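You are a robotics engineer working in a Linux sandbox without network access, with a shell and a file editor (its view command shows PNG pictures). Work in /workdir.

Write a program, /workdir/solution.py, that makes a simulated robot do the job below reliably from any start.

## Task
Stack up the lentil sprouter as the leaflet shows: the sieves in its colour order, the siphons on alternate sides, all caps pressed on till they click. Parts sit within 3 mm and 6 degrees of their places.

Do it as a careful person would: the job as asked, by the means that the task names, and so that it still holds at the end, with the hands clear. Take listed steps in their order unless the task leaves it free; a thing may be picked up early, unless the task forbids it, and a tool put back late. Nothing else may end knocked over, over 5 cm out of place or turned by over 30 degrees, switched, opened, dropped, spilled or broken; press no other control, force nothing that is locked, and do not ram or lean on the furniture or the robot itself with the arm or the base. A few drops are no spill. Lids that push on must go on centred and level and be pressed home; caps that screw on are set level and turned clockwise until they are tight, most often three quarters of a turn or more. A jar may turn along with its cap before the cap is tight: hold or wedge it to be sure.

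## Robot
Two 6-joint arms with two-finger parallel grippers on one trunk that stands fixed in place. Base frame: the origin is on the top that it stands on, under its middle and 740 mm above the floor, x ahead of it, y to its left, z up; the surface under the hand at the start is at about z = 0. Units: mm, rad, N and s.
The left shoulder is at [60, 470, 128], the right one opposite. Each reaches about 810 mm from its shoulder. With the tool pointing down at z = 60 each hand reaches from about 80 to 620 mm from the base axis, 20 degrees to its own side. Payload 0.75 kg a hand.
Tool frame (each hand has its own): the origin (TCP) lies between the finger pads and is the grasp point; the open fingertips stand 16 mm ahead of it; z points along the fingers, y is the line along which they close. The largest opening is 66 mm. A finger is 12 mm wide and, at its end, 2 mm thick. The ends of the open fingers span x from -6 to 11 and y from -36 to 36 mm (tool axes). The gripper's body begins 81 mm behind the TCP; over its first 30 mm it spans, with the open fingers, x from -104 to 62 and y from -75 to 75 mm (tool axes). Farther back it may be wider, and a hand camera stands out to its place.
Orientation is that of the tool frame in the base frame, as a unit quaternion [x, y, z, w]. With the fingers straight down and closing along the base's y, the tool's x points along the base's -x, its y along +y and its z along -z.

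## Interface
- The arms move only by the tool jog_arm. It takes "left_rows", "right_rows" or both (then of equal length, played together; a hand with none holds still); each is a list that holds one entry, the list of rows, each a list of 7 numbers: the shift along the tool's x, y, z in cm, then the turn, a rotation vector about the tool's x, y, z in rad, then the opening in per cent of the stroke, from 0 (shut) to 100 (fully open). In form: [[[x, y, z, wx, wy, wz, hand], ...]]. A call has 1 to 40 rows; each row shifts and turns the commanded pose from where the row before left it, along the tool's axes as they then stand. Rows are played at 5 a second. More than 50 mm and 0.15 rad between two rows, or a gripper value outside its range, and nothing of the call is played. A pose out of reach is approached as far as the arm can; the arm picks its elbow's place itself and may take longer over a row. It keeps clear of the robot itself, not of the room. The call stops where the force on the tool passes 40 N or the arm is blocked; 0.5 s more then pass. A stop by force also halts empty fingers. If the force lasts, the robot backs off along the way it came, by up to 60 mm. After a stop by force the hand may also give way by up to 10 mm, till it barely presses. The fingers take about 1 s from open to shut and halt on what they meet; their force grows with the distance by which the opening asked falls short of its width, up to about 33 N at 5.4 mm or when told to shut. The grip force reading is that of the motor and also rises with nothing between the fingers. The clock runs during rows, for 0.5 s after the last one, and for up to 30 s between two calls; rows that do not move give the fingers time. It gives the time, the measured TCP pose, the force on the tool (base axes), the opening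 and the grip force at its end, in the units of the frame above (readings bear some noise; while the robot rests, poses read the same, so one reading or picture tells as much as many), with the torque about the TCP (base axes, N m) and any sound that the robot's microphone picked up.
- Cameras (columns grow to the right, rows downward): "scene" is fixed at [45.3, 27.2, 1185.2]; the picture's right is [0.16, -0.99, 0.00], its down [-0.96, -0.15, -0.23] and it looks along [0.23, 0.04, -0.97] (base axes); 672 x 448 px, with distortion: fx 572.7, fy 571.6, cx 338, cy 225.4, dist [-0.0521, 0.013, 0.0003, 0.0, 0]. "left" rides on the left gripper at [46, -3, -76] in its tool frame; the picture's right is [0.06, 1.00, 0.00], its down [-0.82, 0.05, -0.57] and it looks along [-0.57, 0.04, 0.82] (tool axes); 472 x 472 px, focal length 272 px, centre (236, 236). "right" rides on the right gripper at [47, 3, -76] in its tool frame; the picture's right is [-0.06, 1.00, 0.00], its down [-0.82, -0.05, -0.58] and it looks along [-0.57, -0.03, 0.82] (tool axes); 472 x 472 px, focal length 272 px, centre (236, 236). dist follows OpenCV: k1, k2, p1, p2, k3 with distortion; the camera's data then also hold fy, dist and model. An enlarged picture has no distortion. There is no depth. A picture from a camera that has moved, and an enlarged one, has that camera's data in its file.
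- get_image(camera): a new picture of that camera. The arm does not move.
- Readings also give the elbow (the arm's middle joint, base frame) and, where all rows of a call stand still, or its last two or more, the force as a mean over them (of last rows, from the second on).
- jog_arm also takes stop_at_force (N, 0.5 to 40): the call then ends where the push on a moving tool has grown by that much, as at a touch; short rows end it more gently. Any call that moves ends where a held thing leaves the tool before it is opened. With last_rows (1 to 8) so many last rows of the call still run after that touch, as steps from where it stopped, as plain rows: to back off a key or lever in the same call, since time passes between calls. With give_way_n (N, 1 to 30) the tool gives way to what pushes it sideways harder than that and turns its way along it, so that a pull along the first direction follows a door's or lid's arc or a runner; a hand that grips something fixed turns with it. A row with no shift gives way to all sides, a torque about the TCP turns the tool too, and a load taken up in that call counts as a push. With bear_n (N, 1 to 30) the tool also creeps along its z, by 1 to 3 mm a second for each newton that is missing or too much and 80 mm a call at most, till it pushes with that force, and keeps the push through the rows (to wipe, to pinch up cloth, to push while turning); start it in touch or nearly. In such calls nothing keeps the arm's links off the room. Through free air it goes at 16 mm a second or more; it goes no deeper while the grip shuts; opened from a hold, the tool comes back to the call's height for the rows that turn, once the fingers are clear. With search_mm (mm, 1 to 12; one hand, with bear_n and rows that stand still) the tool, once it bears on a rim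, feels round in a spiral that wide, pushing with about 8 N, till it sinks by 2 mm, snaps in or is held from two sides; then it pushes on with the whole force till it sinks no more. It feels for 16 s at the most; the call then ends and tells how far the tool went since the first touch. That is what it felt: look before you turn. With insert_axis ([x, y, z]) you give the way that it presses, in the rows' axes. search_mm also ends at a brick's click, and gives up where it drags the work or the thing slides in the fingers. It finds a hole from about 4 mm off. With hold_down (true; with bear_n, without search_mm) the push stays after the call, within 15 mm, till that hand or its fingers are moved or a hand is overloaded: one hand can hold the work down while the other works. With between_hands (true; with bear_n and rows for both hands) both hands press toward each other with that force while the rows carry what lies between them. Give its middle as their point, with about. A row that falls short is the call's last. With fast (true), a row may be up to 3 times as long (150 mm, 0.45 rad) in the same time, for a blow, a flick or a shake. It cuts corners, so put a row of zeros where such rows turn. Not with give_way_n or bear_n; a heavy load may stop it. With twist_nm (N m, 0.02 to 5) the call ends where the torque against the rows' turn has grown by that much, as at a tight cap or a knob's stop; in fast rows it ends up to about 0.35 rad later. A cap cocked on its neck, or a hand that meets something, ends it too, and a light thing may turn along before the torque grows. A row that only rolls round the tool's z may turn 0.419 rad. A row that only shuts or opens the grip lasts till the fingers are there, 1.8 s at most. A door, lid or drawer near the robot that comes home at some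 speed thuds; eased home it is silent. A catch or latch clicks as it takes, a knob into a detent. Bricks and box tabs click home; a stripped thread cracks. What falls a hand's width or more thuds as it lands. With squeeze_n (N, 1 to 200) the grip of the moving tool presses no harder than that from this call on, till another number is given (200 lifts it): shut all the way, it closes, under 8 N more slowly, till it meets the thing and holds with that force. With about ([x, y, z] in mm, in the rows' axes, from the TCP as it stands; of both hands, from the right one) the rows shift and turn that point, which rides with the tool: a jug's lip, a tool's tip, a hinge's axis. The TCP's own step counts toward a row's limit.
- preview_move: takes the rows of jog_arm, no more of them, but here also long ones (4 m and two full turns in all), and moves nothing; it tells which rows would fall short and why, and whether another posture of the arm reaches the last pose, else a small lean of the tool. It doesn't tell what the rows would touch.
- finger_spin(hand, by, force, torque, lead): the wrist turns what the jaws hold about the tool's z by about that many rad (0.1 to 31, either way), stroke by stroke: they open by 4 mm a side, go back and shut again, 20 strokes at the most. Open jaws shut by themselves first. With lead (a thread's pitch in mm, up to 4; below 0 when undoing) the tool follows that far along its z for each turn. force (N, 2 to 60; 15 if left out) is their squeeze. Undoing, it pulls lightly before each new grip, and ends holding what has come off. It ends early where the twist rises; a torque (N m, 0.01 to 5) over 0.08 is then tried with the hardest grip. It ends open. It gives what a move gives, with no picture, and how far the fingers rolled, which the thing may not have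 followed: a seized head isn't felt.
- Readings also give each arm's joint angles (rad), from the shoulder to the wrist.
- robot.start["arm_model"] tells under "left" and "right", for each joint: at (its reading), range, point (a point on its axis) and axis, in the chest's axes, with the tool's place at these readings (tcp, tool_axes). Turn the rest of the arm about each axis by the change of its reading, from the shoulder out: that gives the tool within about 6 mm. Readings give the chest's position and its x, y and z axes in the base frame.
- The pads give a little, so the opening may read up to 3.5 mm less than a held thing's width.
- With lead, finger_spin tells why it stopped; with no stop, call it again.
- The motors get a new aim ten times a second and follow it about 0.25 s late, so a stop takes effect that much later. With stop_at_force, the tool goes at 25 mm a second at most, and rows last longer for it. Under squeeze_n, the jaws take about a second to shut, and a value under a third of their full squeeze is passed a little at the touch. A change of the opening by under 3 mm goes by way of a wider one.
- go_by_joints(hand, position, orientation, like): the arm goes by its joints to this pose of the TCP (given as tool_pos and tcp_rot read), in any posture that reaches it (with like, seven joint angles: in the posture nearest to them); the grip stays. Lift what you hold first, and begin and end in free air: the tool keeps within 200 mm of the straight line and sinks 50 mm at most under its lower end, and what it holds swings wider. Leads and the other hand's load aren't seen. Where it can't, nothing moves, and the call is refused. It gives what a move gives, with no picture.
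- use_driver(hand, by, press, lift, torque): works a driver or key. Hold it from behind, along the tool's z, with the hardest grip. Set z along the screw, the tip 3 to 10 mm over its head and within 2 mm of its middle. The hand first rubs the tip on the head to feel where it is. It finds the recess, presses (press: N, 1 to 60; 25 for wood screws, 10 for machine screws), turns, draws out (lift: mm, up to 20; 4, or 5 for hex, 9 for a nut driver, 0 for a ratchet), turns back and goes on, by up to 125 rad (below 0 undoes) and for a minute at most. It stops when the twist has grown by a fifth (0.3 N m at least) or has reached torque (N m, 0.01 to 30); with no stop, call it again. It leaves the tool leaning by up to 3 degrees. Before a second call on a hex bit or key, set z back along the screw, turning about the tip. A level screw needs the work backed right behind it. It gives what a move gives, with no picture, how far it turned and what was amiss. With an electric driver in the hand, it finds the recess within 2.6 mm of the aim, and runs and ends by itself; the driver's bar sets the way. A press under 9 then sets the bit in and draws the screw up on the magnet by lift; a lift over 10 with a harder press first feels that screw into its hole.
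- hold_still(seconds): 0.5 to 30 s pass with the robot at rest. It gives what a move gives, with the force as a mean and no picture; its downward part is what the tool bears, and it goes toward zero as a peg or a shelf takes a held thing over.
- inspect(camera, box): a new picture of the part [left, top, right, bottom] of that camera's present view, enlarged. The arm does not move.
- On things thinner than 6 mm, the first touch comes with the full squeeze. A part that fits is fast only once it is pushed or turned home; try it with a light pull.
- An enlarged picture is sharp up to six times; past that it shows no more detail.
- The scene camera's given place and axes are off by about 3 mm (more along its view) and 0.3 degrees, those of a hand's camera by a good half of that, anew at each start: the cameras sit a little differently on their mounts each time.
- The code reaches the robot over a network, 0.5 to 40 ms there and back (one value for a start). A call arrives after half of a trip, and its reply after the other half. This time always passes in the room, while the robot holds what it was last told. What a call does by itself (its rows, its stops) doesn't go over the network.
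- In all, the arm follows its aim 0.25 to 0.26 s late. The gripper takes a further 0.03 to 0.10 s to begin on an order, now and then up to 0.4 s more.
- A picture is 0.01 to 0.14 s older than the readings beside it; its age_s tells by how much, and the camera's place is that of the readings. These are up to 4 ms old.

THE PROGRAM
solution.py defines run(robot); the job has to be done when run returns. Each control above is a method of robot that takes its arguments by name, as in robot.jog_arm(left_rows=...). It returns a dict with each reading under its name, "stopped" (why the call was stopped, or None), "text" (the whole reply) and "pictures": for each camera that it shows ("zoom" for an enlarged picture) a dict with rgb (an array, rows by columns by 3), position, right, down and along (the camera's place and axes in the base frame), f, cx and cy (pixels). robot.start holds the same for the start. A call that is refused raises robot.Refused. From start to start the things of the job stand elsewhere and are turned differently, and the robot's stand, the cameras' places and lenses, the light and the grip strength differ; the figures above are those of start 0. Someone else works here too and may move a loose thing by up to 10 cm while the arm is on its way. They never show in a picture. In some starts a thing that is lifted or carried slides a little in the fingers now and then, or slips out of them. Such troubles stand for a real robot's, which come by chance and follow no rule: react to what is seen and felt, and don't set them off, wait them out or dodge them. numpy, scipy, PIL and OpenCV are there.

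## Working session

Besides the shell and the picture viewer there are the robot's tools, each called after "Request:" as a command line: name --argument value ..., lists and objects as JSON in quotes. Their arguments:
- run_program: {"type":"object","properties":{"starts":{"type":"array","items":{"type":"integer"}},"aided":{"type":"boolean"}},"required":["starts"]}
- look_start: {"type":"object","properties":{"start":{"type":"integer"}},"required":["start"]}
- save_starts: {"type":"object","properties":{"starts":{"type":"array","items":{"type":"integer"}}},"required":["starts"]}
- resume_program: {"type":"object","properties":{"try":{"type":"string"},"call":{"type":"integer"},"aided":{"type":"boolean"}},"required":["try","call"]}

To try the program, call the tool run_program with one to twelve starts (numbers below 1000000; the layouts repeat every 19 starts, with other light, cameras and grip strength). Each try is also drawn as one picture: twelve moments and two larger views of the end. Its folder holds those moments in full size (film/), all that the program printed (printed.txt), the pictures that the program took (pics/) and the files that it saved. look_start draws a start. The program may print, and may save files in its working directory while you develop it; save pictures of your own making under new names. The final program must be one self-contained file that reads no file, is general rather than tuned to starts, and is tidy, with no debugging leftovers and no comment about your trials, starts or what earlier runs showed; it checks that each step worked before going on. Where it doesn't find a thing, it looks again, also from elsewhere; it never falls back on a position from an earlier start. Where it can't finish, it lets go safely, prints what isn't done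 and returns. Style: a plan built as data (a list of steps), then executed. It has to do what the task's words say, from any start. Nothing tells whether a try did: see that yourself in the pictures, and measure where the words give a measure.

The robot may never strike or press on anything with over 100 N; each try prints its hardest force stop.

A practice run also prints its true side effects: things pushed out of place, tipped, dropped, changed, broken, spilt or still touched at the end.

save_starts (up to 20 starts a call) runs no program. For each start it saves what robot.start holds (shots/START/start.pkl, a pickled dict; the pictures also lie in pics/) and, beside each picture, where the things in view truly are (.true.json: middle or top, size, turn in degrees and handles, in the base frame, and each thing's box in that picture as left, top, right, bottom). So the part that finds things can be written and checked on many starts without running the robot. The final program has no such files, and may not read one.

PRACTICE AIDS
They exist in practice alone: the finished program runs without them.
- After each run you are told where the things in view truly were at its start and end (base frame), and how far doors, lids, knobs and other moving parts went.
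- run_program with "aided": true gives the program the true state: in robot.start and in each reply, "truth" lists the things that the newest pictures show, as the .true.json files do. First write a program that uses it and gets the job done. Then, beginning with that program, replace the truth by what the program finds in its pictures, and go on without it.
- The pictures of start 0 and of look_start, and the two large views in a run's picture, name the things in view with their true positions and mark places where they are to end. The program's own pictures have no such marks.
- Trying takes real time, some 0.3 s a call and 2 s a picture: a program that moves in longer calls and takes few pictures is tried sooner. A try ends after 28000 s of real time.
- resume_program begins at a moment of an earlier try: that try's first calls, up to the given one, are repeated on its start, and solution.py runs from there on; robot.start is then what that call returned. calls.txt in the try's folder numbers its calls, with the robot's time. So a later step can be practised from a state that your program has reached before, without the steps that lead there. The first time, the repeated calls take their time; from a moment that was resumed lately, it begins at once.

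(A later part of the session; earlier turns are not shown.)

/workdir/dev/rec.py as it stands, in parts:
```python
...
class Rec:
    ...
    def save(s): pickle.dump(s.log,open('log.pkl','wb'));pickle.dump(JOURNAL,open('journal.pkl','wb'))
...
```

Request:
run_program --starts '[128,129,130,131,132,133,134,135,136,137]'

```text
start 128: the program ran to its end; ended at 1106 s after 535 calls; force stops 0; side effects: none; picture: runs/050_start128/film.png
truly, at the start (base frame, mm): 
truly, at the end (base frame, mm): drip pan middle [393.0, -1.0, 20.0], turned -90.0 degrees; sprouting tray middle [394.0, 0.0, 86.0], turned 89.0 degrees; green seed sieve middle [392.0, 16.0, 49.0], turned -90.0 degrees; sprouting tray middle [395.0, 0.0, 185.0], turned -91.0 degrees; orange seed sieve middle [394.0, -17.0, 82.0], turned -91.0 degrees; sprouting tray middle [393.0, 0.0, 53.0], turned -90.0 degrees; blue seed sieve middle [395.0, 17.0, 115.0], turned -91.0 degrees; sprouting tray middle [395.0, 0.0, 152.0], turned 89.0 degrees; yellow seed sieve middle [395.0, -18.0, 148.0], turned -91.0 degrees; sprouting tray middle [394.0, 0.0, 119.0], turned -91.0 degrees; purple seed sieve middle [396.0, 18.0, 181.0], turned 89.0 degrees; sprouter lid middle [395.0, 0.0, 213.0], turned -91.0 degrees; watering funnel middle [395.0, 36.0, 229.0], turned -149.0 degrees; vent cap middle [395.0, -40.0, 218.0], turned -12.0 degrees
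The sprouter is stacked up.

start 129: the program ran to its end; ended at 1097 s after 511 calls; force stops 0; side effects: none; picture: runs/050_start129/film.png
truly, at the start (base frame, mm): 
truly, at the end (base frame, mm): drip pan middle [393.0, 70.0, 20.0], turned -90.0 degrees; sprouting tray middle [393.0, 70.0, 185.0], turned -91.0 degrees; green seed sieve middle [394.0, 86.0, 49.0], turned -90.0 degrees; sprouting tray middle [393.0, 69.0, 152.0], turned 89.0 degrees; orange seed sieve middle [394.0, 50.0, 82.0], turned 90.0 degrees; sprouting tray middle [394.0, 69.0, 53.0], turned -90.0 degrees; blue seed sieve middle [393.0, 85.0, 115.0], turned 90.0 degrees; sprouting tray middle [394.0, 69.0, 86.0], turned 90.0 degrees; yellow seed sieve middle [392.0, 52.0, 148.0], turned -90.0 degrees; sprouting tray middle [393.0, 69.0, 119.0], turned -90.0 degrees; purple seed sieve middle [394.0, 87.0, 181.0], turned 90.0 degrees; sprouter lid middle [393.0, 70.0, 213.0], turned -91.0 degrees; watering funnel middle [394.0, 107.0, 229.0], turned 109.0 degrees; vent cap middle [393.0, 30.0, 218.0], turned -121.0 degrees; sprouter leaflet middle [633.0, 290.0, 133.0], turned -90.0 degrees
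The sprouter is stacked up.

start 130: the program ran to its end; ended at 1103 s after 527 calls; force stops 0; side effects: none; picture: runs/050_start130/film.png
truly, at the start (base frame, mm): 
truly, at the end (base frame, mm): drip pan middle [393.0, -1.0, 20.0], turned -90.0 degrees; sprouting tray middle [393.0, -2.0, 86.0], turned 90.0 degrees; green seed sieve middle [393.0, 16.0, 49.0], turned -90.0 degrees; sprouting tray middle [392.0, -1.0, 185.0], turned -91.0 degrees; orange seed sieve middle [393.0, -19.0, 82.0], turned -90.0 degrees; sprouting tray middle [393.0, -1.0, 53.0], turned -90.0 degrees; blue seed sieve middle [394.0, 15.0, 115.0], turned 89.0 degrees; sprouting tray middle [393.0, -1.0, 152.0], turned 89.0 degrees; yellow seed sieve middle [391.0, -20.0, 148.0], turned -91.0 degrees; sprouting tray middle [393.0, -2.0, 119.0], turned -91.0 degrees; purple seed sieve middle [393.0, 16.0, 181.0], turned 88.0 degrees; sprouter lid middle [392.0, -1.0, 213.0], turned -91.0 degrees; watering funnel middle [393.0, 36.0, 229.0], turned -32.0 degrees; vent cap middle [391.0, -41.0, 218.0], turned 140.0 degrees
The sprouter is stacked up.

start 131: the program ran to its end; ended at 1131 s after 530 calls; force stops 0; side effects: none; picture: runs/050_start131/film.png
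truly, at the start (base frame, mm): drip pan middle [393.0, -1.0, 20.0], turned -90.0 degrees; sprouting tray middle [191.0, -268.0, 20.0], turned 29.0 degrees; green seed sieve middle [362.0, 188.0, 9.0], turned -79.0 degrees; sprouting tray middle [257.0, -418.0, 20.0], turned -54.0 degrees; orange seed sieve middle [105.0, -61.0, 9.0], turned 17.0 degrees; sprouting tray middle [321.0, -177.0, 20.0], turned -89.0 degrees; blue seed sieve middle [298.0, 447.0, 9.0], turned 125.0 degrees; sprouting tray middle [437.0, -362.0, 20.0], turned -58.0 degrees; yellow seed sieve middle [474.0, 415.0, 9.0], turned -64.0 degrees; sprouting tray middle [508.0, -211.0, 20.0], turned -94.0 degrees; purple seed sieve middle [153.0, 303.0, 9.0], turned -101.0 degrees; sprouter lid middle [605.0, -313.0, 15.0], turned 54.0 degrees; watering funnel middle [253.0, -13.0, 21.0], turned -68.0 degrees; siphon cap middle [252.0, 162.0, 9.0], turned 53.0 degrees; siphon cap middle [196.0, 150.0, 9.0], turned 153.0 degrees; siphon cap middle [136.0, 170.0, 9.0], turned -127.0 degrees
truly, at the end (base frame, mm): drip pan middle [393.0, -1.0, 20.0], turned -90.0 degrees; sprouting tray middle [393.0, -1.0, 185.0], turned -90.0 degrees; green seed sieve middle [392.0, 15.0, 49.0], turned -90.0 degrees; sprouting tray middle [394.0, -1.0, 152.0], turned 90.0 degrees; orange seed sieve middle [393.0, -20.0, 82.0], turned -90.0 degrees; sprouting tray middle [393.0, -1.0, 53.0], turned -90.0 degrees; blue seed sieve middle [394.0, 16.0, 115.0], turned -90.0 degrees; sprouting tray middle [394.0, -2.0, 86.0], turned 90.0 degrees; yellow seed sieve middle [393.0, -18.0, 148.0], turned -90.0 degrees; sprouting tray middle [394.0, -1.0, 119.0], turned -90.0 degrees; purple seed sieve middle [393.0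, 17.0, 181.0], turned 90.0 degrees; sprouter lid middle [393.0, -1.0, 213.0], turned -90.0 degrees; watering funnel middle [393.0, 35.0, 229.0], turned -21.0 degrees; siphon cap middle [393.0, -43.0, 116.0], turned -39.0 degrees; siphon cap middle [393.0, -43.0, 50.0], turned 124.0 degrees; vent cap middle [393.0, -41.0, 218.0], turned 127.0 degrees
The sprouter is stacked up.

start 132: the program ran to its end; ended at 1162 s after 551 calls; force stops 0; side effects: none; picture: runs/050_start132/film.png
truly, at the start (base frame, mm): drip pan middle [393.0, -1.0, 20.0], turned -90.0 degrees; sprouting tray middle [133.0, -72.0, 20.0], turned 145.0 degrees; green seed sieve middle [243.0, 392.0, 9.0], turned -4.0 degrees; sprouting tray middle [255.0, -294.0, 20.0], turned 155.0 degrees; orange seed sieve middle [279.0, 98.0, 9.0], turned -140.0 degrees; sprouting tray middle [398.0, -203.0, 20.0], turned -91.0 degrees; blue seed sieve middle [442.0, 484.0, 9.0], turned -92.0 degrees; sprouting tray middle [348.0, -458.0, 20.0], turned -159.0 degrees; yellow seed sieve middle [475.0, 138.0, 9.0], turned -86.0 degrees; sprouting tray middle [512.0, -231.0, 20.0], turned -100.0 degrees; purple seed sieve middle [335.0, 263.0, 9.0], turned -83.0 degrees; sprouter lid middle [632.0, -380.0, 15.0], turned 116.0 degrees; watering funnel middle [281.0, -72.0, 21.0], turned -96.0 degrees; siphon cap middle [109.0, 284.0, 9.0], turned -83.0 degrees; siphon cap middle [143.0, 49.0, 9.0], turned -3.0 degrees; siphon cap middle [179.0, 200.0, 9.0], turned -66.0 degrees
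truly, at the end (base frame, mm): drip pan middle [393.0, -1.0, 20.0], turned -90.0 degrees; sprouting tray middle [393.0, -1.0, 53.0], turned -90.0 degrees; green seed sieve middle [394.0, 17.0, 49.0], turned 90.0 degrees; sprouting tray middle [394.0, -1.0, 152.0], turned 89.0 degrees; orange seed sieve middle [393.0, -17.0, 82.0], turned -91.0 degrees; sprouting tray middle [394.0, 0.0, 119.0], turned -91.0 degrees; blue seed sieve middle [394.0, 18.0, 115.0], turned 89.0 degrees; sprouting tray middle [393.0, -1.0, 86.0], turned 90.0 degrees; yellow seed sieve middle [394.0, -18.0, 148.0], turned -90.0 degrees; sprouting tray middle [395.0, -1.0, 185.0], turned -91.0 degrees; purple seed sieve middle [395.0, 17.0, 181.0], turned 89.0 degrees; sprouter lid middle [395.0, -1.0, 213.0], turned -91.0 degrees; watering funnel middle [395.0, 35.0, 229.0], turned -36.0 degrees; vent cap middle [394.0, -41.0, 218.0], turned -99.0 degrees
The sprouter is stacked up.

start 133: the program ran to its end; ended at 1065 s after 524 calls; force stops 0; side effects: none; picture: runs/050_start133/film.png
truly, at the start (base frame, mm): 
truly, at the end (base frame, mm): drip pan middle [393.0, 70.0, 20.0], turned -90.0 degrees; sprouting tray middle [393.0, 70.0, 152.0], turned 90.0 degrees; sprouting tray middle [393.0, 70.0, 53.0], turned -90.0 degrees; orange seed sieve middle [393.0, 53.0, 82.0], turned -90.0 degrees; sprouting tray middle [393.0, 69.0, 185.0], turned -90.0 degrees; blue seed sieve middle [392.0, 87.0, 115.0], turned 90.0 degrees; sprouting tray middle [393.0, 70.0, 86.0], turned 90.0 degrees; yellow seed sieve middle [391.0, 52.0, 148.0], turned -90.0 degrees; sprouting tray middle [392.0, 70.0, 119.0], turned -90.0 degrees; purple seed sieve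 middle [393.0, 86.0, 181.0], turned -91.0 degrees; sprouter lid middle [393.0, 70.0, 213.0], turned -90.0 degrees; watering funnel middle [393.0, 106.0, 229.0], turned 102.0 degrees; vent cap middle [393.0, 30.0, 218.0], turned 96.0 degrees
The sprouter is stacked up.

start 134: the program ran to its end; ended at 1112 s after 532 calls; force stops 0; side effects: none; picture: runs/050_start134/film.png
truly, at the start (base frame, mm): drip pan middle [358.0, 35.0, 20.0], turned -90.0 degrees; sprouting tray middle [151.0, -112.0, 20.0], turned -78.0 degrees; green seed sieve middle [420.0, 303.0, 9.0], turned -113.0 degrees; sprouting tray middle [185.0, -270.0, 20.0], turned -139.0 degrees; orange seed sieve middle [289.0, 187.0, 9.0], turned -100.0 degrees; sprouting tray middle [376.0, -138.0, 20.0], turned -87.0 degrees; blue seed sieve middle [474.0, 495.0, 9.0], turned -27.0 degrees; sprouting tray middle [358.0, -310.0, 20.0], turned -93.0 degrees; yellow seed sieve middle [445.0, 163.0, 9.0], turned -109.0 degrees; sprouting tray middle [520.0, -161.0, 20.0], turned -92.0 degrees; purple seed sieve middle [337.0, 335.0, 9.0], turned -108.0 degrees; sprouter lid middle [497.0, -348.0, 15.0], turned -69.0 degrees; watering funnel middle [207.0, 13.0, 21.0], turned -85.0 degrees; siphon cap middle [168.0, 190.0, 9.0], turned 43.0 degrees; siphon cap middle [208.0, 154.0, 9.0], turned -81.0 degrees; siphon cap middle [191.0, 228.0, 9.0], turned -68.0 degrees
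truly, at the end (base frame, mm): drip pan middle [358.0, 35.0, 20.0], turned -90.0 degrees; sprouting tray middle [358.0, 33.0, 119.0], turned -90.0 degrees; green seed sieve middle [357.0, 52.0, 49.0], turned -89.0 degrees; sprouting tray middle [358.0, 33.0, 86.0], turned 90.0 degrees; orange seed sieve middle [359.0, 16.0, 82.0], turned -90.0 degrees; sprouting tray middle [358.0, 34.0, 53.0], turned -90.0 degrees; blue seed sieve middle [357.0, 52.0, 115.0], turned -90.0 degrees; sprouting tray middle [358.0, 33.0, 152.0], turned 90.0 degrees; yellow seed sieve middle [358.0, 15.0, 148.0], turned -90.0 degrees; sprouting tray middle [359.0, 33.0, 185.0], turned -90.0 degrees; purple seed sieve middle [359.0, 50.0, 181.0], turned 90.0 degrees; sprouter lid middle [359.0, 33.0, 213.0], turned -90.0 degrees; watering funnel middle [359.0, 70.0, 229.0], turned 2.0 degrees; siphon cap middle [358.0, 75.0, 83.0], turned 14.0 degrees; siphon cap middle [359.0, -8.0, 50.0], turned 89.0 degrees; siphon cap middle [358.0, 75.0, 149.0], turned -111.0 degrees
The sprouter is stacked up.

start 135: the program ran to its end; ended at 1135 s after 554 calls; force stops 0; side effects: none; picture: runs/050_start135/film.png
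truly, at the start (base frame, mm): drip pan middle [393.0, -1.0, 20.0], turned -90.0 degrees; sprouting tray middle [123.0, -83.0, 20.0], turned 76.0 degrees; green seed sieve middle [442.0, 249.0, 9.0], turned -83.0 degrees; sprouting tray middle [185.0, -263.0, 20.0], turned -50.0 degrees; orange seed sieve middle [320.0, 172.0, 9.0], turned -95.0 degrees; sprouting tray middle [414.0, -179.0, 20.0], turned -84.0 degrees; blue seed sieve middle [147.0, 240.0, 9.0], turned 1.0 degrees; sprouting tray middle [426.0, -342.0, 20.0], turned -112.0 degrees; yellow seed sieve middle [474.0, 141.0, 9.0], turned -91.0 degrees; sprouting tray middle [578.0, -276.0, 20.0], turned -75.0 degrees; purple seed sieve middle [326.0, 299.0, 9.0], turned -94.0 degrees; sprouter lid middle [522.0, -439.0, 15.0], turned 59.0 degrees; watering funnel middle [229.0, -10.0, 21.0], turned -71.0 degrees; siphon cap middle [310.0, -134.0, 9.0], turned -52.0 degrees; siphon cap middle [331.0, -101.0, 9.0], turned 162.0 degrees; siphon cap middle [261.0, -138.0, 9.0], turned 136.0 degrees
truly, at the end (base frame, mm): drip pan middle [393.0, 0.0, 20.0], turned -90.0 degrees; sprouting tray middle [393.0, -2.0, 119.0], turned -90.0 degrees; green seed sieve middle [393.0, 16.0, 49.0], turned -90.0 degrees; sprouting tray middle [393.0, -1.0, 86.0], turned 90.0 degrees; orange seed sieve middle [392.0, -18.0, 82.0], turned -90.0 degrees; sprouting tray middle [393.0, -1.0, 53.0], turned -90.0 degrees; blue seed sieve middle [394.0, 17.0, 115.0], turned -90.0 degrees; sprouting tray middle [394.0, -1.0, 152.0], turned 90.0 degrees; yellow seed sieve middle [392.0, -20.0, 148.0], turned -91.0 degrees; sprouting tray middle [394.0, -1.0, 185.0], turned -90.0 degrees; purple seed sieve middle [393.0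, 16.0, 181.0], turned 90.0 degrees; sprouter lid middle [394.0, -1.0, 213.0], turned -90.0 degrees; watering funnel middle [395.0, 35.0, 229.0], turned -100.0 degrees; siphon cap middle [394.0, 41.0, 149.0], turned 65.0 degrees; siphon cap middle [394.0, -43.0, 182.0], turned -52.0 degrees; siphon cap middle [393.0, -44.0, 116.0], turned 116.0 degrees
The sprouter is stacked up.

start 136: the program ran to its end; ended at 1115 s after 536 calls; force stops 0; side effects: none; picture: runs/050_start136/film.png
truly, at the start (base frame, mm): drip pan middle [393.0, 70.0, 20.0], turned -90.0 degrees; sprouting tray middle [268.0, -121.0, 20.0], turned -82.0 degrees; green seed sieve middle [455.0, 306.0, 9.0], turned -97.0 degrees; sprouting tray middle [212.0, -312.0, 20.0], turned -7.0 degrees; orange seed sieve middle [324.0, 192.0, 9.0], turned -117.0 degrees; sprouting tray middle [412.0, -105.0, 20.0], turned -82.0 degrees; blue seed sieve middle [395.0, 474.0, 9.0], turned -143.0 degrees; sprouting tray middle [427.0, -283.0, 20.0], turned -71.0 degrees; yellow seed sieve middle [341.0, 353.0, 9.0], turned 43.0 degrees; sprouting tray middle [542.0, -106.0, 20.0], turned -87.0 degrees; purple seed sieve middle [174.0, 221.0, 9.0], turned 126.0 degrees; sprouter lid middle [545.0, -233.0, 15.0], turned -81.0 degrees; watering funnel middle [238.0, 19.0, 21.0], turned -121.0 degrees; siphon cap middle [226.0, 292.0, 9.0], turned -67.0 degrees; siphon cap middle [363.0, 593.0, 9.0], turned -101.0 degrees; siphon cap middle [244.0, 512.0, 9.0], turned 53.0 degrees
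truly, at the end (base frame, mm): drip pan middle [393.0, 70.0, 20.0], turned -90.0 degrees; sprouting tray middle [394.0, 70.0, 185.0], turned -90.0 degrees; green seed sieve middle [394.0, 87.0, 49.0], turned -90.0 degrees; sprouting tray middle [394.0, 71.0, 152.0], turned 91.0 degrees; orange seed sieve middle [394.0, 53.0, 82.0], turned -90.0 degrees; sprouting tray middle [394.0, 70.0, 53.0], turned -90.0 degrees; blue seed sieve middle [392.0, 89.0, 115.0], turned -89.0 degrees; sprouting tray middle [393.0, 70.0, 86.0], turned 90.0 degrees; yellow seed sieve middle [394.0, 53.0, 148.0], turned -90.0 degrees; sprouting tray middle [394.0, 71.0, 119.0], turned -89.0 degrees; purple seed sieve middle [394.0, 88.0, 181.0], turned -90.0 degrees; sprouter lid middle [394.0, 70.0, 213.0], turned -89.0 degrees; watering funnel middle [393.0, 106.0, 229.0], turned 90.0 degrees; vent cap middle [395.0, 30.0, 218.0], turned 4.0 degrees
The sprouter is stacked up.

start 137: the program ran to its end; ended at 1110 s after 525 calls; force stops 0; side effects: none; picture: runs/050_start137/film.png
truly, at the start (base frame, mm): drip pan middle [393.0, 70.0, 20.0], turned -90.0 degrees; sprouting tray middle [295.0, -144.0, 20.0], turned -97.0 degrees; green seed sieve middle [454.0, 348.0, 9.0], turned -103.0 degrees; sprouting tray middle [123.0, -269.0, 20.0], turned 167.0 degrees; orange seed sieve middle [176.0, 120.0, 9.0], turned 39.0 degrees; sprouting tray middle [419.0, -121.0, 20.0], turned -99.0 degrees; blue seed sieve middle [494.0, 536.0, 9.0], turned -77.0 degrees; sprouting tray middle [356.0, -293.0, 20.0], turned -118.0 degrees; yellow seed sieve middle [473.0, 220.0, 9.0], turned -90.0 degrees; sprouting tray middle [514.0, -110.0, 20.0],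 turned -93.0 degrees; purple seed sieve middle [219.0, 474.0, 9.0], turned -166.0 degrees; sprouter lid middle [553.0, -338.0, 15.0], turned 117.0 degrees; watering funnel middle [249.0, 26.0, 21.0], turned -71.0 degrees; siphon cap middle [215.0, 186.0, 9.0], turned -73.0 degrees; siphon cap middle [281.0, 146.0, 9.0], turned 155.0 degrees; siphon cap middle [339.0, -48.0, 9.0], turned 122.0 degrees
truly, at the end (base frame, mm): drip pan middle [393.0, 70.0, 20.0], turned -90.0 degrees; sprouting tray middle [393.0, 70.0, 152.0], turned 90.0 degrees; green seed sieve middle [393.0, 87.0, 49.0], turned -90.0 degrees; sprouting tray middle [393.0, 70.0, 185.0], turned -90.0 degrees; orange seed sieve middle [392.0, 52.0, 82.0], turned 90.0 degrees; sprouting tray middle [393.0, 69.0, 119.0], turned -90.0 degrees; blue seed sieve middle [393.0, 87.0, 115.0], turned -90.0 degrees; sprouting tray middle [393.0, 69.0, 86.0], turned 90.0 degrees; yellow seed sieve middle [393.0, 52.0, 148.0], turned -91.0 degrees; sprouting tray middle [393.0, 70.0, 53.0], turned -90.0 degrees; purple seed sieve middle [393.0, 87.0, 181.0], turned -90.0 degrees; sprouter lid middle [393.0, 70.0, 213.0], turned -90.0 degrees; watering funnel middle [393.0, 106.0, 229.0], turned 34.0 degrees; siphon cap middle [393.0, 27.0, 116.0], turned 77.0 degrees; siphon cap middle [393.0, 111.0, 83.0], turned -156.0 degrees; siphon cap middle [393.0, 28.0, 50.0], turned 112.0 degrees
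The sprouter is stacked up.
```

```bash
cd /workdir; ls runs/050_start134 runs/050_start134/film; head -c 1500 runs/050_start134/calls.txt; echo; for s in 128 129 130 131 132 133 134 135 136 137; do echo $s $(grep -ci click runs/050_start$s/calls.txt) $(grep -ci thud runs/050_start$s/calls.txt) $(grep -ci "left the\|slip" runs/050_start$s/calls.txt); done
```

```text
runs/050_start134:
calls.txt
film
film.png
pics
printed.txt
solution.py

runs/050_start134/film:
00_0s.png
01_59s.png
02_102s.png
03_132s.png
04_191s.png
05_251s.png
06_360s.png
07_457s.png
08_630s.png
09_781s.png
10_1022s.png
11_1112s.png
1 0.8 s go_by_joints
2 2.4 s jog_arm
3 3.1 s go_by_joints
4 7.3 s jog_arm
5 7.4 s inspect
6 7.7 s inspect
7 10.5 s jog_arm
8 10.6 s get_image
9 10.7 s inspect
10 10.8 s inspect
11 10.8 s inspect
12 10.9 s inspect
13 10.9 s inspect
14 11.0 s inspect
15 11.0 s inspect
16 11.1 s inspect
17 11.1 s inspect
18 11.2 s inspect
19 43.5 s jog_arm
20 43.6 s get_image
21 47.1 s jog_arm
22 47.1 s get_image
23 51.8 s jog_arm
24 51.8 s get_image
25 59.3 s jog_arm
26 59.3 s get_image
27 62.9 s jog_arm
28 65.7 s jog_arm
29 65.7 s get_image
30 68.7 s jog_arm
31 68.7 s get_image
32 73.4 s jog_arm
33 73.4 s get_image
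34 81.1 s jog_arm
35 81.1 s get_image
36 84.9 s jog_arm
37 84.9 s get_image
38 88.9 s jog_arm
39 88.9 s get_image
40 91.7 s jog_arm
41 91.8 s get_image
42 95.3 s jog_arm
43 95.3 s get_image
44 99.2 s jog_arm
45 99.2 s get_image
46 101.6 s jog_arm
47 101.6 s get_image
48 104.9 s jog_arm
49 104.9 s get_image
50 108.2 s jog_arm
51 108.2 s get_image
52 110.9 s jog_arm
53 110.9 s get_image
54 114.6 s jog_arm
55 114.6 s get_image
56 118.2 s jog_arm
57 118.2 s get_image
58 120.4 s jog_arm
59 120.5 s get_image
60 123.3 s jog_arm
61 123.3 s get_image
62 126.8 s jog_arm
63 126.8 s get_image
64 131.6 s jog_arm
65 133.4 s jog_arm
66 133.5 s get_image
67 140.5 s jog_arm
68 144.7 s jog_arm
69 144.7 s get_image
70 146.9 s jog_arm
71 146.9 s get_image
72 149.1 s jog_arm
73 150.7 s jog_arm
74 152.6 s jog_arm
75 157.0 s jog_arm
76 157.0 s get_image
77 159.9 s jog_arm
78 160.0 s get_image
79 161.9 s j
128 0 0 0
129 0 0 0
130 0 0 0
131 0 0 0
132 0 0 0
133 0 0 0
134 0 0 0
135 0 0 0
136 0 0 0
137 0 0 0
```

View /workdir/runs/050_start134/film.png

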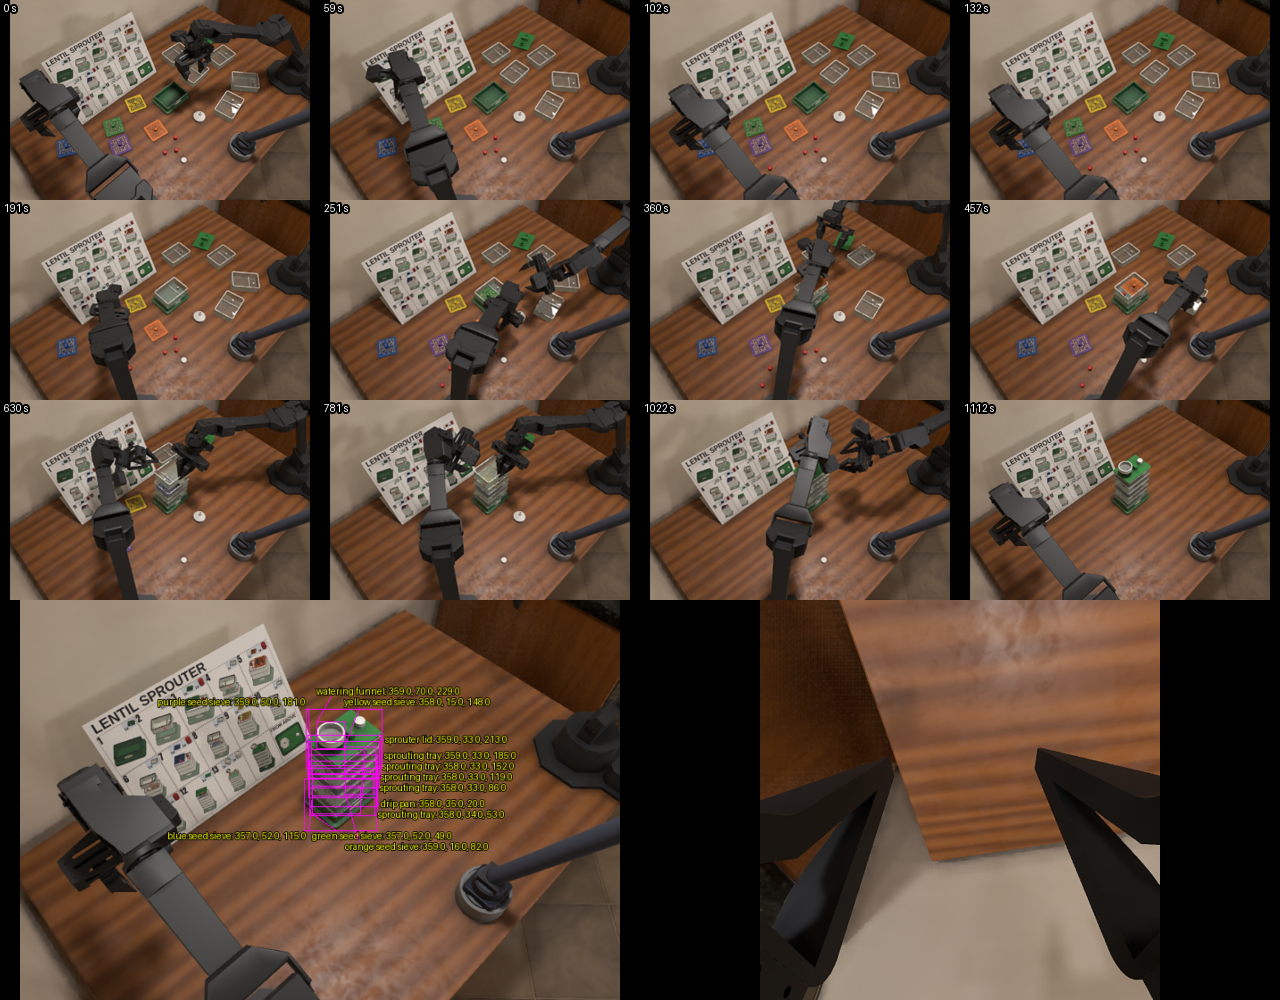

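```bash
cd /workdir && python3 - <<'E'
from PIL import Image
import glob
ims=[]
for s in range(128,138):
    f=sorted(glob.glob(f'runs/050_start{s}/film/*.png'))[-1]
    im=Image.open(f).convert('RGB'); ims.append(im)
print(ims[0].size)
w,h=ims[0].size
W=Image.new('RGB',(5*380,2*420))
for i,im in enumerate(ims):
    W.paste(im.crop((int(w*.33),int(h*.15),int(w*.72),int(h*.8))).resize((380,420),Image.LANCZOS),((i%5)*380,(i//5)*420))
W.save('view/ends050.jpg',quality=88)
E
cat dev/main.py dev/sum.py dev/ly.py; ls dev
```

```text
(640, 400)
LAST=18
import traceback
_call=Cell.call
def call(s,name,**kw):
    r=_call(s,name,**kw)
    if r.get('heard') or r['stopped']: trace('REPLY',r.get('heard'),r['stopped'])
    return r
Cell.call=call
def run(robot):
    keep_journal()
    cell,st=begin(robot)
    try:
        if st is None:
            levels=persist(cell,study_leaflet);trace(levels);persist(cell,survey);k0=0
        else: k0,levels=st
        plan=make_plan(levels)
        for k in range(k0,min(LAST,len(plan))):
            checkpoint(cell,(k,levels));trace('STEP',plan[k].what,REC[0].log[-1][2]['time'],round(time.process_time()))
            persist(cell,do_step,plan[k])
        trace('DONE')
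    except Trouble as e: trace('GAVE UP',e)
    except Exception: trace('CRASH',traceback.format_exc())
    try: persist(cell,withdraw)
    except Exception: trace('CRASH',traceback.format_exc())
    finally: REC[0].save()
import sys,glob,re
for d in sorted(glob.glob(f'runs/{sys.argv[1]}*'),key=lambda d:int(d.split('start')[1])):
    o=[];last=None
    for l in open(d+'/trace.txt'):
        m=re.match(r'\[(\d+)\] (\w+) ?(.*)',l)
        if not m:
            if re.match(r'\w+.*:',l) and not l.startswith('Traceback'): o.append('!!'+l.strip()[:100])
            continue
        k,w,rest=m.groups();t=None
        if w=='STEP': t='|'+rest[:2]+re.sub(r'\D','',' '.join(rest.split()[:-2]))
        elif w=='RETRY': t='r'
        elif w in('TROUBLE','GAVE','CRASH'): t=f'[{k}]{w[0]}:'+rest.replace('the ','')[:70] if 'lies otherwise' not in rest else '~'
        elif w in('moved','forget'): t=f'[{k}]{w}:{rest[:4]}'
        elif w in('relay','DONE'): t=w
        elif w=='REPLY' and not rest.startswith('snap') : t=f'[{k}]<{re.sub(r"stopped in row . |None |; the commanded.*","",rest)[:80]}>'
        if t:
            b=re.sub(r'\[\d+\]','',t)
            o.append('"' if b==last and len(b)>2 else t);last=b
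    print(d[5:],*o)
import sys;sys.path.insert(0,'.');sys.path.insert(0,'dev')
from solution import *
import pickle,glob
class R: pass
r=R();r.start=pickle.load(open(sorted(glob.glob('shots/*/start.pkl'))[0],'rb'));cell=Cell(r)
for shape,sl,fb in ((CAP,90,False),(VENT,90,False)):
  for x,y in ((200,0),(300,160),(480,250),(250,400)):
    print(shape.name,sl,x,y,[round(min([c+g.cost for a in cell.arms for c,g in Obstacles(a).takes(flat(x,y,0,k*45*DEG)@resting(shape,(0,sl*DEG,0)),grasps(shape,fb)).values()],default=99)) for k in range(8)])
007_start3.pkl
008_start10.pkl
b1.py
bench.py
blue.py
c1.py
c2.py
clicks.sh
col.py
col2.py
col3.py
d1.py
d2.py
d3.py
d4.py
dr.py
dr.sh
drops.txt
e1.py
e2.py
e3.py
e4.py
e5.py
e6.py
ed.py
ends.py
errs.py
final.py
finger.py
finger2.py
jr.py
jv.py
k10.py
k11.py
k12.py
k7.py
k8.py
k9.py
kin1.py
kin2.py
kin3.py
kin4.py
kin5.py
kin6.py
l1.py
l2.py
laya.pkl
layb.pkl
layx.pkl
layy.pkl
leaf0.py
lean.py
lean2.py
lg.py
lib0.py
ly.py
main.py
main0.py
main2.py
main3.py
main4.py
main5.py
mk.sh
mock.py
mockall.sh
mont.py
p1.py
pans.py
pans2.py
play.py
plot.py
probe.py
pv.py
rec.py
regress.py
rp.py
s1.py
s2.py
s3.py
scan.py
scan2.py
shapefit.py
shear.py
slip.py
slots.py
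solution_023.py
solution_033.py
solution_037.py
solution_050.py
src_023
src_037
src_047
src_050
stiff.py
sum.py
surv.py
sv.py
sv2.py
t1.py
t2.py
t3.py
t4.py
tile.py
tr.sh
truepose.py
vw.py
w1.py
worst.py
x1.py
x2.py
x3.py
x4.py
```

View /workdir/view/ends050.jpg

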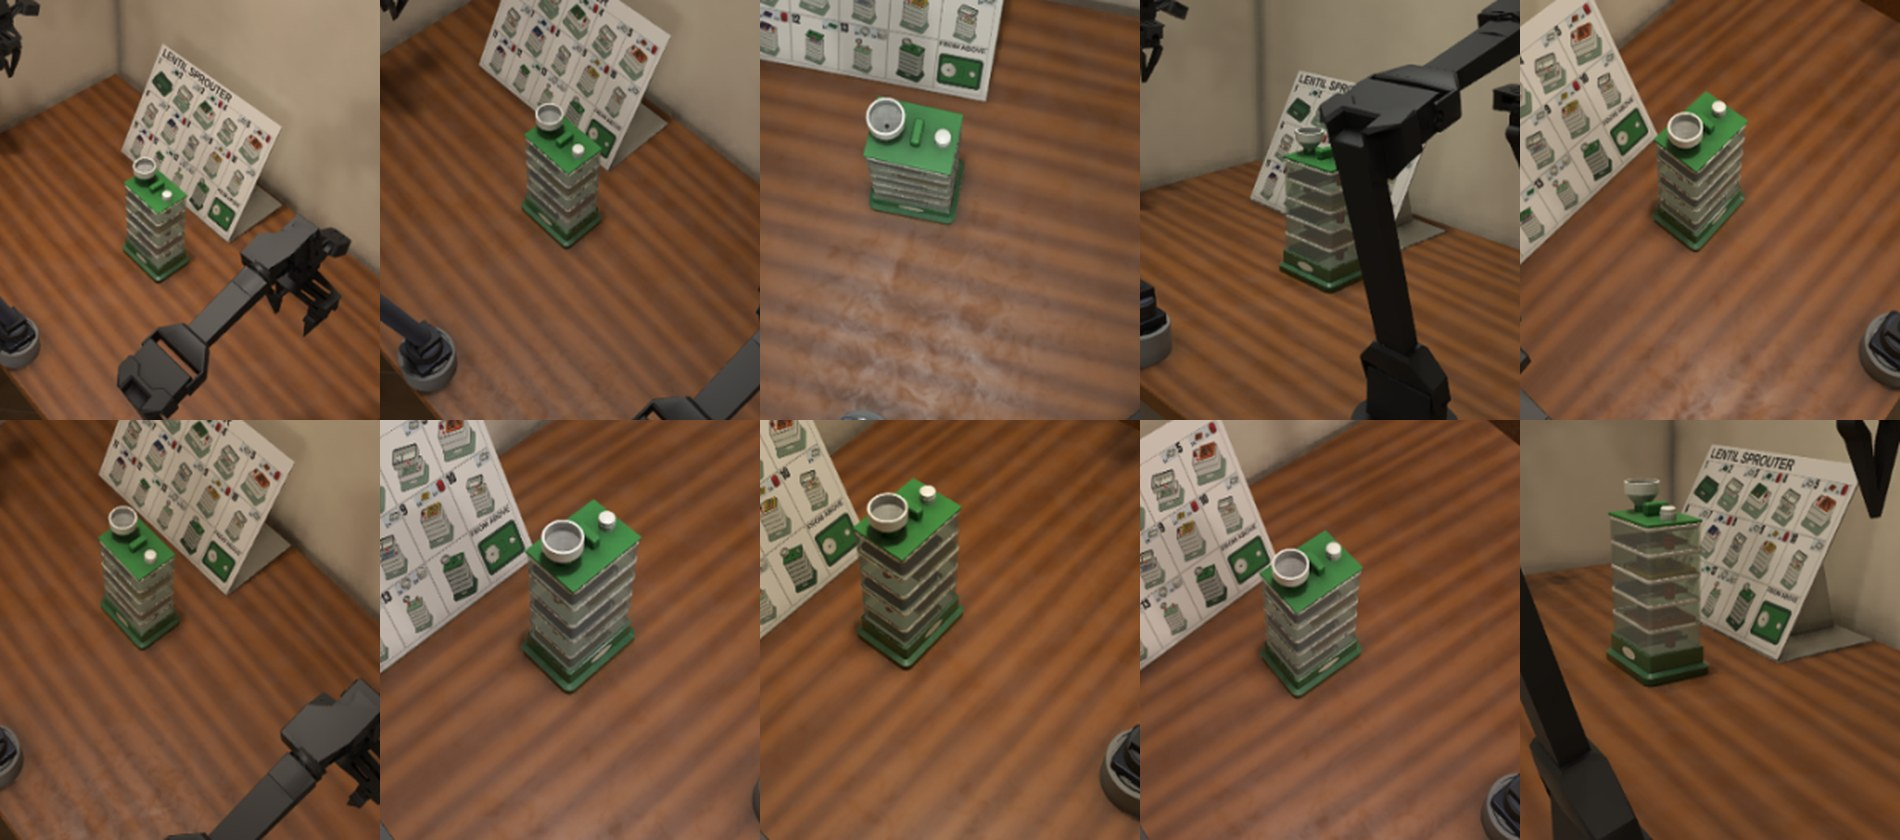

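```bash
cd /workdir && for f in lean.py lean2.py ends.py play.py worst.py rec.py mk.sh; do echo "--- $f"; cat dev/$f; done; ls runs | sed 's/_start.*//' | uniq -c | tr '\n' ' '
```

```text
--- lean.py
import os;os.environ['OMP_NUM_THREADS']='1';os.environ['OPENBLAS_NUM_THREADS']='1'
exec(open('dev/jr.py').read())
import multiprocessing as mp
def setpan(solids,marks=(),milky=()):
    PAN.solids,PAN.marks,PAN.milky=solids,marks,milky;PAN.__post_init__()
W=PAN.solids[0]
for a in sys.argv[2:]: exec(a)
def one(run):
    o=[];pan=[None]
    def hook(cell,name,k,a,R):
        for t in R.log[k][2].get('truth') or []:
            if t['name']=='drip pan': pan[0]=np.array(t['centre'])
        if name=='Cell.track' and a[2][0].hand: return True
        if name=='Cell.measure' and a[2].shape is PAN:
            f=cell.measure(*a[1:]);b=cell.carriers()[-1];p=a[2]
            t=true_of(R.log[k][2],b.shape,b.frame,16)
            if t and pan[0] is not None: o.append(np.r_[round(b.place[2]/33),(centre(b)-centre(p))-(t['centre']-pan[0]),f.support])
    jreplay(run,10**9,hook,-1)
    return o
runs=[r[5:] for p in sys.argv[1].split(',') for r in sorted(glob.glob('runs/'+p.replace('_','_start')))]
with mp.Pool(2) as p: o=np.array(sum(p.map(one,runs,1),[]))
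print(*['%s %s |'%(x.mean(0),x.std(0)[:2]) for l in((1,2),(3,4),(5,6)) for x in [o[np.isin(o[:,0],l),1:]]])
--- lean2.py
import os;os.environ['OMP_NUM_THREADS']='1';os.environ['OPENBLAS_NUM_THREADS']='1'
exec(open('dev/jr.py').read())
import multiprocessing as mp,copy,io
for a in sys.argv[2:]: exec(a)
def one(run):
    T=open(f'runs/{run}/trace.txt').read();LV=[(int(k),n,int(s),int(f)) for k,n,s,f in re.findall(r'\[(\d+)\] LEANVIEW (\w+) (\d+) (\d+)',T)]
    if not LV: return []
    k0=int(re.search(r'\[(\d+)\] DONE',T)[1]);R=Feeder(run)
    class Un(pickle.Unpickler):
        def persistent_load(s,n): return R if n=='robot' else SH[n]
    f=f'/tmp/snap/done_{run}'
    if not os.path.exists(f):
        cell=jreplay(run,k0)[0];Pk(open(f,'wb')).dump(cell)
    tr=[t for r in R.log[k0:] for t in r[2].get('truth') or []]
    P=[t for t in tr if t['name']=='drip pan'][-1];y=np.radians(P['yaw']);o=[]
    for n,x,z in(('lid',0,213),('funnel',-35.9,229),('vent',40.1,218),('tray',0,185)):
        o+=[np.subtract(t['centre'],P['centre'])[:2]-x*np.array([np.cos(y),np.sin(y)]) for t in tr if n in t['name'] and t['centre'][2]==z][-1:]
    true=np.mean(o,0);out=[]
    for key,g in itertools.groupby(LV,lambda v:v[1:]):
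        cell=Un(open(f,'rb')).load();lid,pan=cell.carriers()[-1],cell.stack[0]
        if key==LV[0][1:]: out.append((run,('prior',0,0),(lid.place-pan.place)[:2]-true,[true]))
        cell.belief.loosen(cell.stack[1:],PUSHED/6);sup=[]
        for k,n,*_ in g:
            R.k=k-2;cell.call('jog_arm');R.k=k-1
            v=cell.zoom(pan.place+UP*100,2) if n=='scene' else cell.view_from(cell.arms[n=='right'])
            for t in(lid,pan): ft=cell.measure(v,t,.6);sup.append((round(ft.support,1),round(ft.share,1)))
        out.append((run,key,(lid.place-pan.place)[:2]-true,sup))
    return out
runs=[r[5:] for p in sys.argv[1].split(',') for r in sorted(glob.glob('runs/'+p.replace('_','_start')))]
with mp.Pool(2) as p: o=sum(p.map(one,runs,1),[])
for key in sorted({x[1] for x in o}):
    e=np.array([x[2] for x in o if x[1]==key]);s=np.array([x[3] for x in o if x[1]==key],float).mean(0).ravel();print(key,len(e),'mean',e.mean(0),'std',e.std(0),'rms %.2f'%np.sqrt((e**2).sum(1).mean()),s)
--- ends.py
# true offsets from pan-relative places after every step (top carrier), and at the end (all)
import sys,glob,re,pickle,numpy as np
def state(L,k):
    S={}
    for r in L[:k+1]:
        T=r[2].get('truth') or []
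        for t in T:
            if t['name']=='drip pan': S['pan']=t
        for t in T:
            if 'pan' in S and t['centre'][2]>40 and np.linalg.norm(np.subtract(t['centre'],S['pan']['centre'])[:2])<50:
                n=t['name'].split()[-1] if 'vent' not in t['name'] else 'vent'
                z0={'tray':53,'sieve':49,'cap':50,'lid':213,'funnel':229,'vent':218}[n];l=(t['centre'][2]-z0)/33
                if abs(l-round(l))<.05: S[n,round(l)]=t
    return S
def off(S,key):
    p=S['pan'];y=np.radians(p['yaw']);x={'tray':0,'sieve':-17.6,'cap':42,'lid':0,'funnel':-35.9,'vent':40.1}[key[0]]*(-1)**key[1]
    return np.subtract(S[key]['centre'],p['centre'])[:2]-x*np.array([np.cos(y),np.sin(y)])
for pat in sys.argv[1:]:
  for d in sorted(glob.glob(f'runs/{pat}*')):
    L=pickle.load(open(d+'/log.pkl','rb'));S=state(L,10**9)
    tr=[k for k in [('tray',i) for i in range(5)]+[('lid',0)] if k in S]
    w=lambda n:max([np.linalg.norm(off(S,k)) for k in S if k[0] in n and k!='pan'],default=0)
    sv=[np.linalg.norm(off(S,k)-off(S,('tray',k[1]))) for k in S if k[0]=='sieve' and('tray',k[1]) in S]
    print(d[5:],*['%d,%d'%tuple(off(S,k)) for k in tr],'yaw',[int((S[k]['yaw']-S['pan']['yaw']+90)%180-90) for k in tr[-1:]],'worst tray %.1f sieve %.1f (in tray %.1f) rest %.1f'%(w(('tray','lid')),w(('sieve',)),max(sv,default=0),w(('cap','vent','funnel'))))
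--- play.py
import sys,glob,pickle,json,time
exec(compile(''.join(open(f).read() for f in sorted(glob.glob('/workdir/src/*.py'))),'all.py','exec'))
open('/workdir/all.py','w').write(''.join(open(f).read() for f in sorted(glob.glob('/workdir/src/*.py'))))
sys.path.insert(0,'dev');from tile import tile
np.set_printoptions(precision=2,suppress=True,linewidth=200)
cv2.setNumThreads(1)
def load_run(run):
    log=pickle.load(open(f'runs/{run}/log.pkl','rb'));files=sorted(glob.glob(f'runs/{run}/pics/*.png'),key=lambda f:int(f.split('/')[-1].split('_')[0]))
    files=[f for f in files if '/000_' not in f];k=0
    for n,kw,r in log:
        for c,p in r['pictures'].items():
            if n=='start': p['file']=f'runs/{run}/pics/000_{c}.png'
            elif k<len(files): p['file']=files[k];assert files[k].endswith(c+'.png'),(files[k],c);k+=1
    return log
def fill(r):
    return {**r,'pictures':{c:{**p,'rgb':cv2.imread(p['file'])[...,::-1].copy()} for c,p in r['pictures'].items()}}
class Replay:
    class Refused(Exception): pass
    def __init__(s,run):
        s.log=load_run(run);s.start=fill(s.log[0][2]);s.k=0
    def __getattr__(s,n):
        if n.startswith('_'): raise AttributeError(n)
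        def f(**kw):
            s.k+=1;assert s.log[s.k][0]==n,(s.k,n,s.log[s.k][0]);return fill(s.log[s.k][2])
        return f
def draw(view,items,k=1,im=None,col=(255,0,255)):
    if im is None: im=cv2.resize(view.rgb[...,::-1].astype(np.uint8),None,fx=k,fy=k,interpolation=cv2.INTER_CUBIC)
    for shape,frame in items:
        for u in view.pixels(contour(view,shape,frame)[0]): cv2.circle(im,tuple(np.round(((u+.5)*k-.5)*16).astype(int)),8,col,-1,cv2.LINE_AA,4)
    return im
--- worst.py
import pickle,sys,numpy as np
np.set_printoptions(precision=1,suppress=True)
for run,res,C,_ in pickle.load(open('/tmp/bench.pkl','rb')):
    print(run[9:],*['%d%s%s'%(r['k'],r['tag'][0],str(r['e']).replace('  ',' ')) for r in res if r['kind']=='err' and sys.argv[1] in r['shape'] and r['tag']!='look' and np.linalg.norm(r['e'])>float(sys.argv[2])][:8],'|',*['%d%s:%.0f'%(r['k'],r['tag'][0]+'H'*r['held'],100*r['support']) for r in res if r['kind']=='fit' and sys.argv[1] in r['shape'] and r['support']<float(sys.argv[3])][:10])
--- rec.py

import pickle,time,sys
np.set_printoptions(precision=2,suppress=True,linewidth=200)
class Rec:
    def __init__(s,robot):
        s._r=robot;s.start=robot.start;s.Refused=robot.Refused;s.log=[('start',{},s._strip(robot.start))]
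    def _strip(s,r):
        return {**{k:v for k,v in r.items() if k!='pictures'},'pictures':{c:{k:v for k,v in p.items() if k!='rgb'} for c,p in (r.get('pictures') or {}).items()}}
    def __getattr__(s,n):
        if n.startswith('_'): raise AttributeError(n)
        def f(**kw):
            r=getattr(s._r,n)(**kw);s.log.append((n,kw,s._strip(r)));return r
        return f
    def save(s): pickle.dump(s.log,open('log.pkl','wb'));pickle.dump(JOURNAL,open('journal.pkl','wb'))
import builtins,io,os
SHAPES={s.name:s for s in [*PARTS,LEAFLET]}
REC=[None]
def trace(*a): a[0]=="" or print(f'[{len(REC[0].log)-1+REC[0].first}]' if REC[0] else '',*a,file=TR,flush=True)
TR=open('trace.txt','w') if not os.path.exists('src') else sys.stdout
SEENFITS=[None,{}]
def show(tag):
    view,fits=SEENFITS
    trace(tag,'H' if view.lens.hand else 'S',*['%s %.2f/%.2f'%(t.shape.name[:5],f.support,f.share) for t,f in fits.items()])
    im=cv2.resize(view.rgb[...,::-1].astype(np.uint8),None,fx=2,fy=2,interpolation=cv2.INTER_CUBIC)
    for (t,f),col in zip(fits.items(),[(255,0,255),(255,255,0),(0,255,255)]*9):
        for u in view.pixels(contour(view,t.shape,t.frame)[0]): cv2.circle(im,tuple(np.round(((u+.5)*2-.5)*16).astype(int)),16,col,-1,cv2.LINE_AA,4)
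    if REC[0]: cv2.imwrite('v%04d_%s_%s.jpg'%(len(REC[0].log)-1+REC[0].first,view.lens.hand.name[0] if view.lens.hand else 'S',tag),im)
class Pk(pickle.Pickler):
    def persistent_id(s,o):
        if isinstance(o,Shape): return o.name
        if isinstance(o,Rec): return 'robot'
        if isinstance(o,type) and o.__name__ in globals() and globals()[o.__name__] is o and o.__module__==Rec.__module__: return 'class '+o.__name__
class Un(pickle.Unpickler):
    def persistent_load(s,n): return REC[0] if n=='robot' else globals()[n[6:]] if n.startswith('class ') else SHAPES[n]
def checkpoint(cell,state):
    a=cell.arms[0]
    if REC[0].log[-1][0]!='jog_arm': cell.call('hold_still',seconds=.5)
    Pk(open('ck%d.pkl'%(len(REC[0].log)-1+REC[0].first),'wb')).dump((cell,state));pass
def begin(robot):
    robot=REC[0]=Rec(robot);robot.first=0
    if RESUME:
        robot.first=RESUME[1];return Un(open('/workdir/runs/%s/ck%d.pkl'%RESUME,'rb')).load()
    return Cell(robot),None
def truth_of(thing,base):
    if not REC[0]: return ''
    for n,k,r in REC[0].log[::-1][:3]:
        T=r.get('truth') or []
        def near(b):
            c=apply(b.frame,(0,0,b.shape.skin[:,2].max()/2));L=[t for t in T if b.shape.name in t['name'].replace(' seed','') and norm(c-t['centre'])<22]
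            return min(L,key=lambda t:norm(c-t['centre']),default=None),c
        (a,ca),(b,cb)=near(thing),near(base)
        if a and b: return 'err %s tilt %s'%((ca-cb)-np.subtract(a['centre'],b['centre']),a['tilt'])
    return ''

JOURNAL=[];DEPTH=[0]
def enc(a):
    if isinstance(a,Body): return ('body',a.shape.name,a.frame.copy(),a.hand and a.hand.name)
    if isinstance(a,Arm): return ('arm',a.name)
    if isinstance(a,View): return ('view',a.index)
    if isinstance(a,Cell): return ('cell',)
    if isinstance(a,Belief): return ('belief',)
    if isinstance(a,Grasp): return ('grasp',a.tool,a.width)
    if isinstance(a,Fitting): return ('list',[enc(a.thing),enc(a.base),enc(a.step.seat),enc(a.arm)])
    if isinstance(a,list): return ('list',[enc(x) for x in a])
    if isinstance(a,dict): return ('raw',None)
    return ('raw',a)
def journalled(f,name):
    def g(*a,**k):
        if DEPTH[0]==0 and REC[0]: JOURNAL.append((name,len(REC[0].log)-1,[enc(x) for x in a]))
        DEPTH[0]+=1
        try: r=f(*a,**k)
        finally: DEPTH[0]-=1
        if isinstance(r,View): r.index=len(REC[0].log)-1;SEENFITS[:]=r,{}
        if name=='Cell.review': SEENFITS[1].update(r)
        return r
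    return g
def keep_journal():
    for n in 'Cell.call Cell.view_from Cell.zoom Cell.track Cell.review Cell.measure Cell.take_stock Cell.discover Cell.discover_leaflet Cell.forget Belief.loosen Belief.tie Body.pass_to Fitting.misfit'.split():
        c,m=n.split('.');setattr(globals()[c],m,journalled(getattr(globals()[c],m),n))
    for n in('attach','show'): globals()[n]=journalled(globals()[n],n)
--- mk.sh
#!/bin/bash
# mk.sh main.py [run call]
cd /workdir; { cat src/*.py; if [ -n "$2" ]; then echo "RESUME=('$2',$3)"; else echo "RESUME=None"; fi; cat dev/rec.py $1; } > solution.py; python3 -c "import solution"
      1 001       1 003       1 004       1 005       1 006       2 007       2 008       1 009       1 011       4 012       9 013      11 014       5 015       5 016       9 017       9 018       9 019      10 021      10 022      10 023       1 024       1 025       9 026       1 027      12 028       1 029       1 030       1 031       1 032      12 033       1 034      12 035       8 036      10 037       1 038       1 039       1 040       1 041       1 042       4 043       4 044       2 045       3 046       3 047       1 048       4 049      10 050 
```

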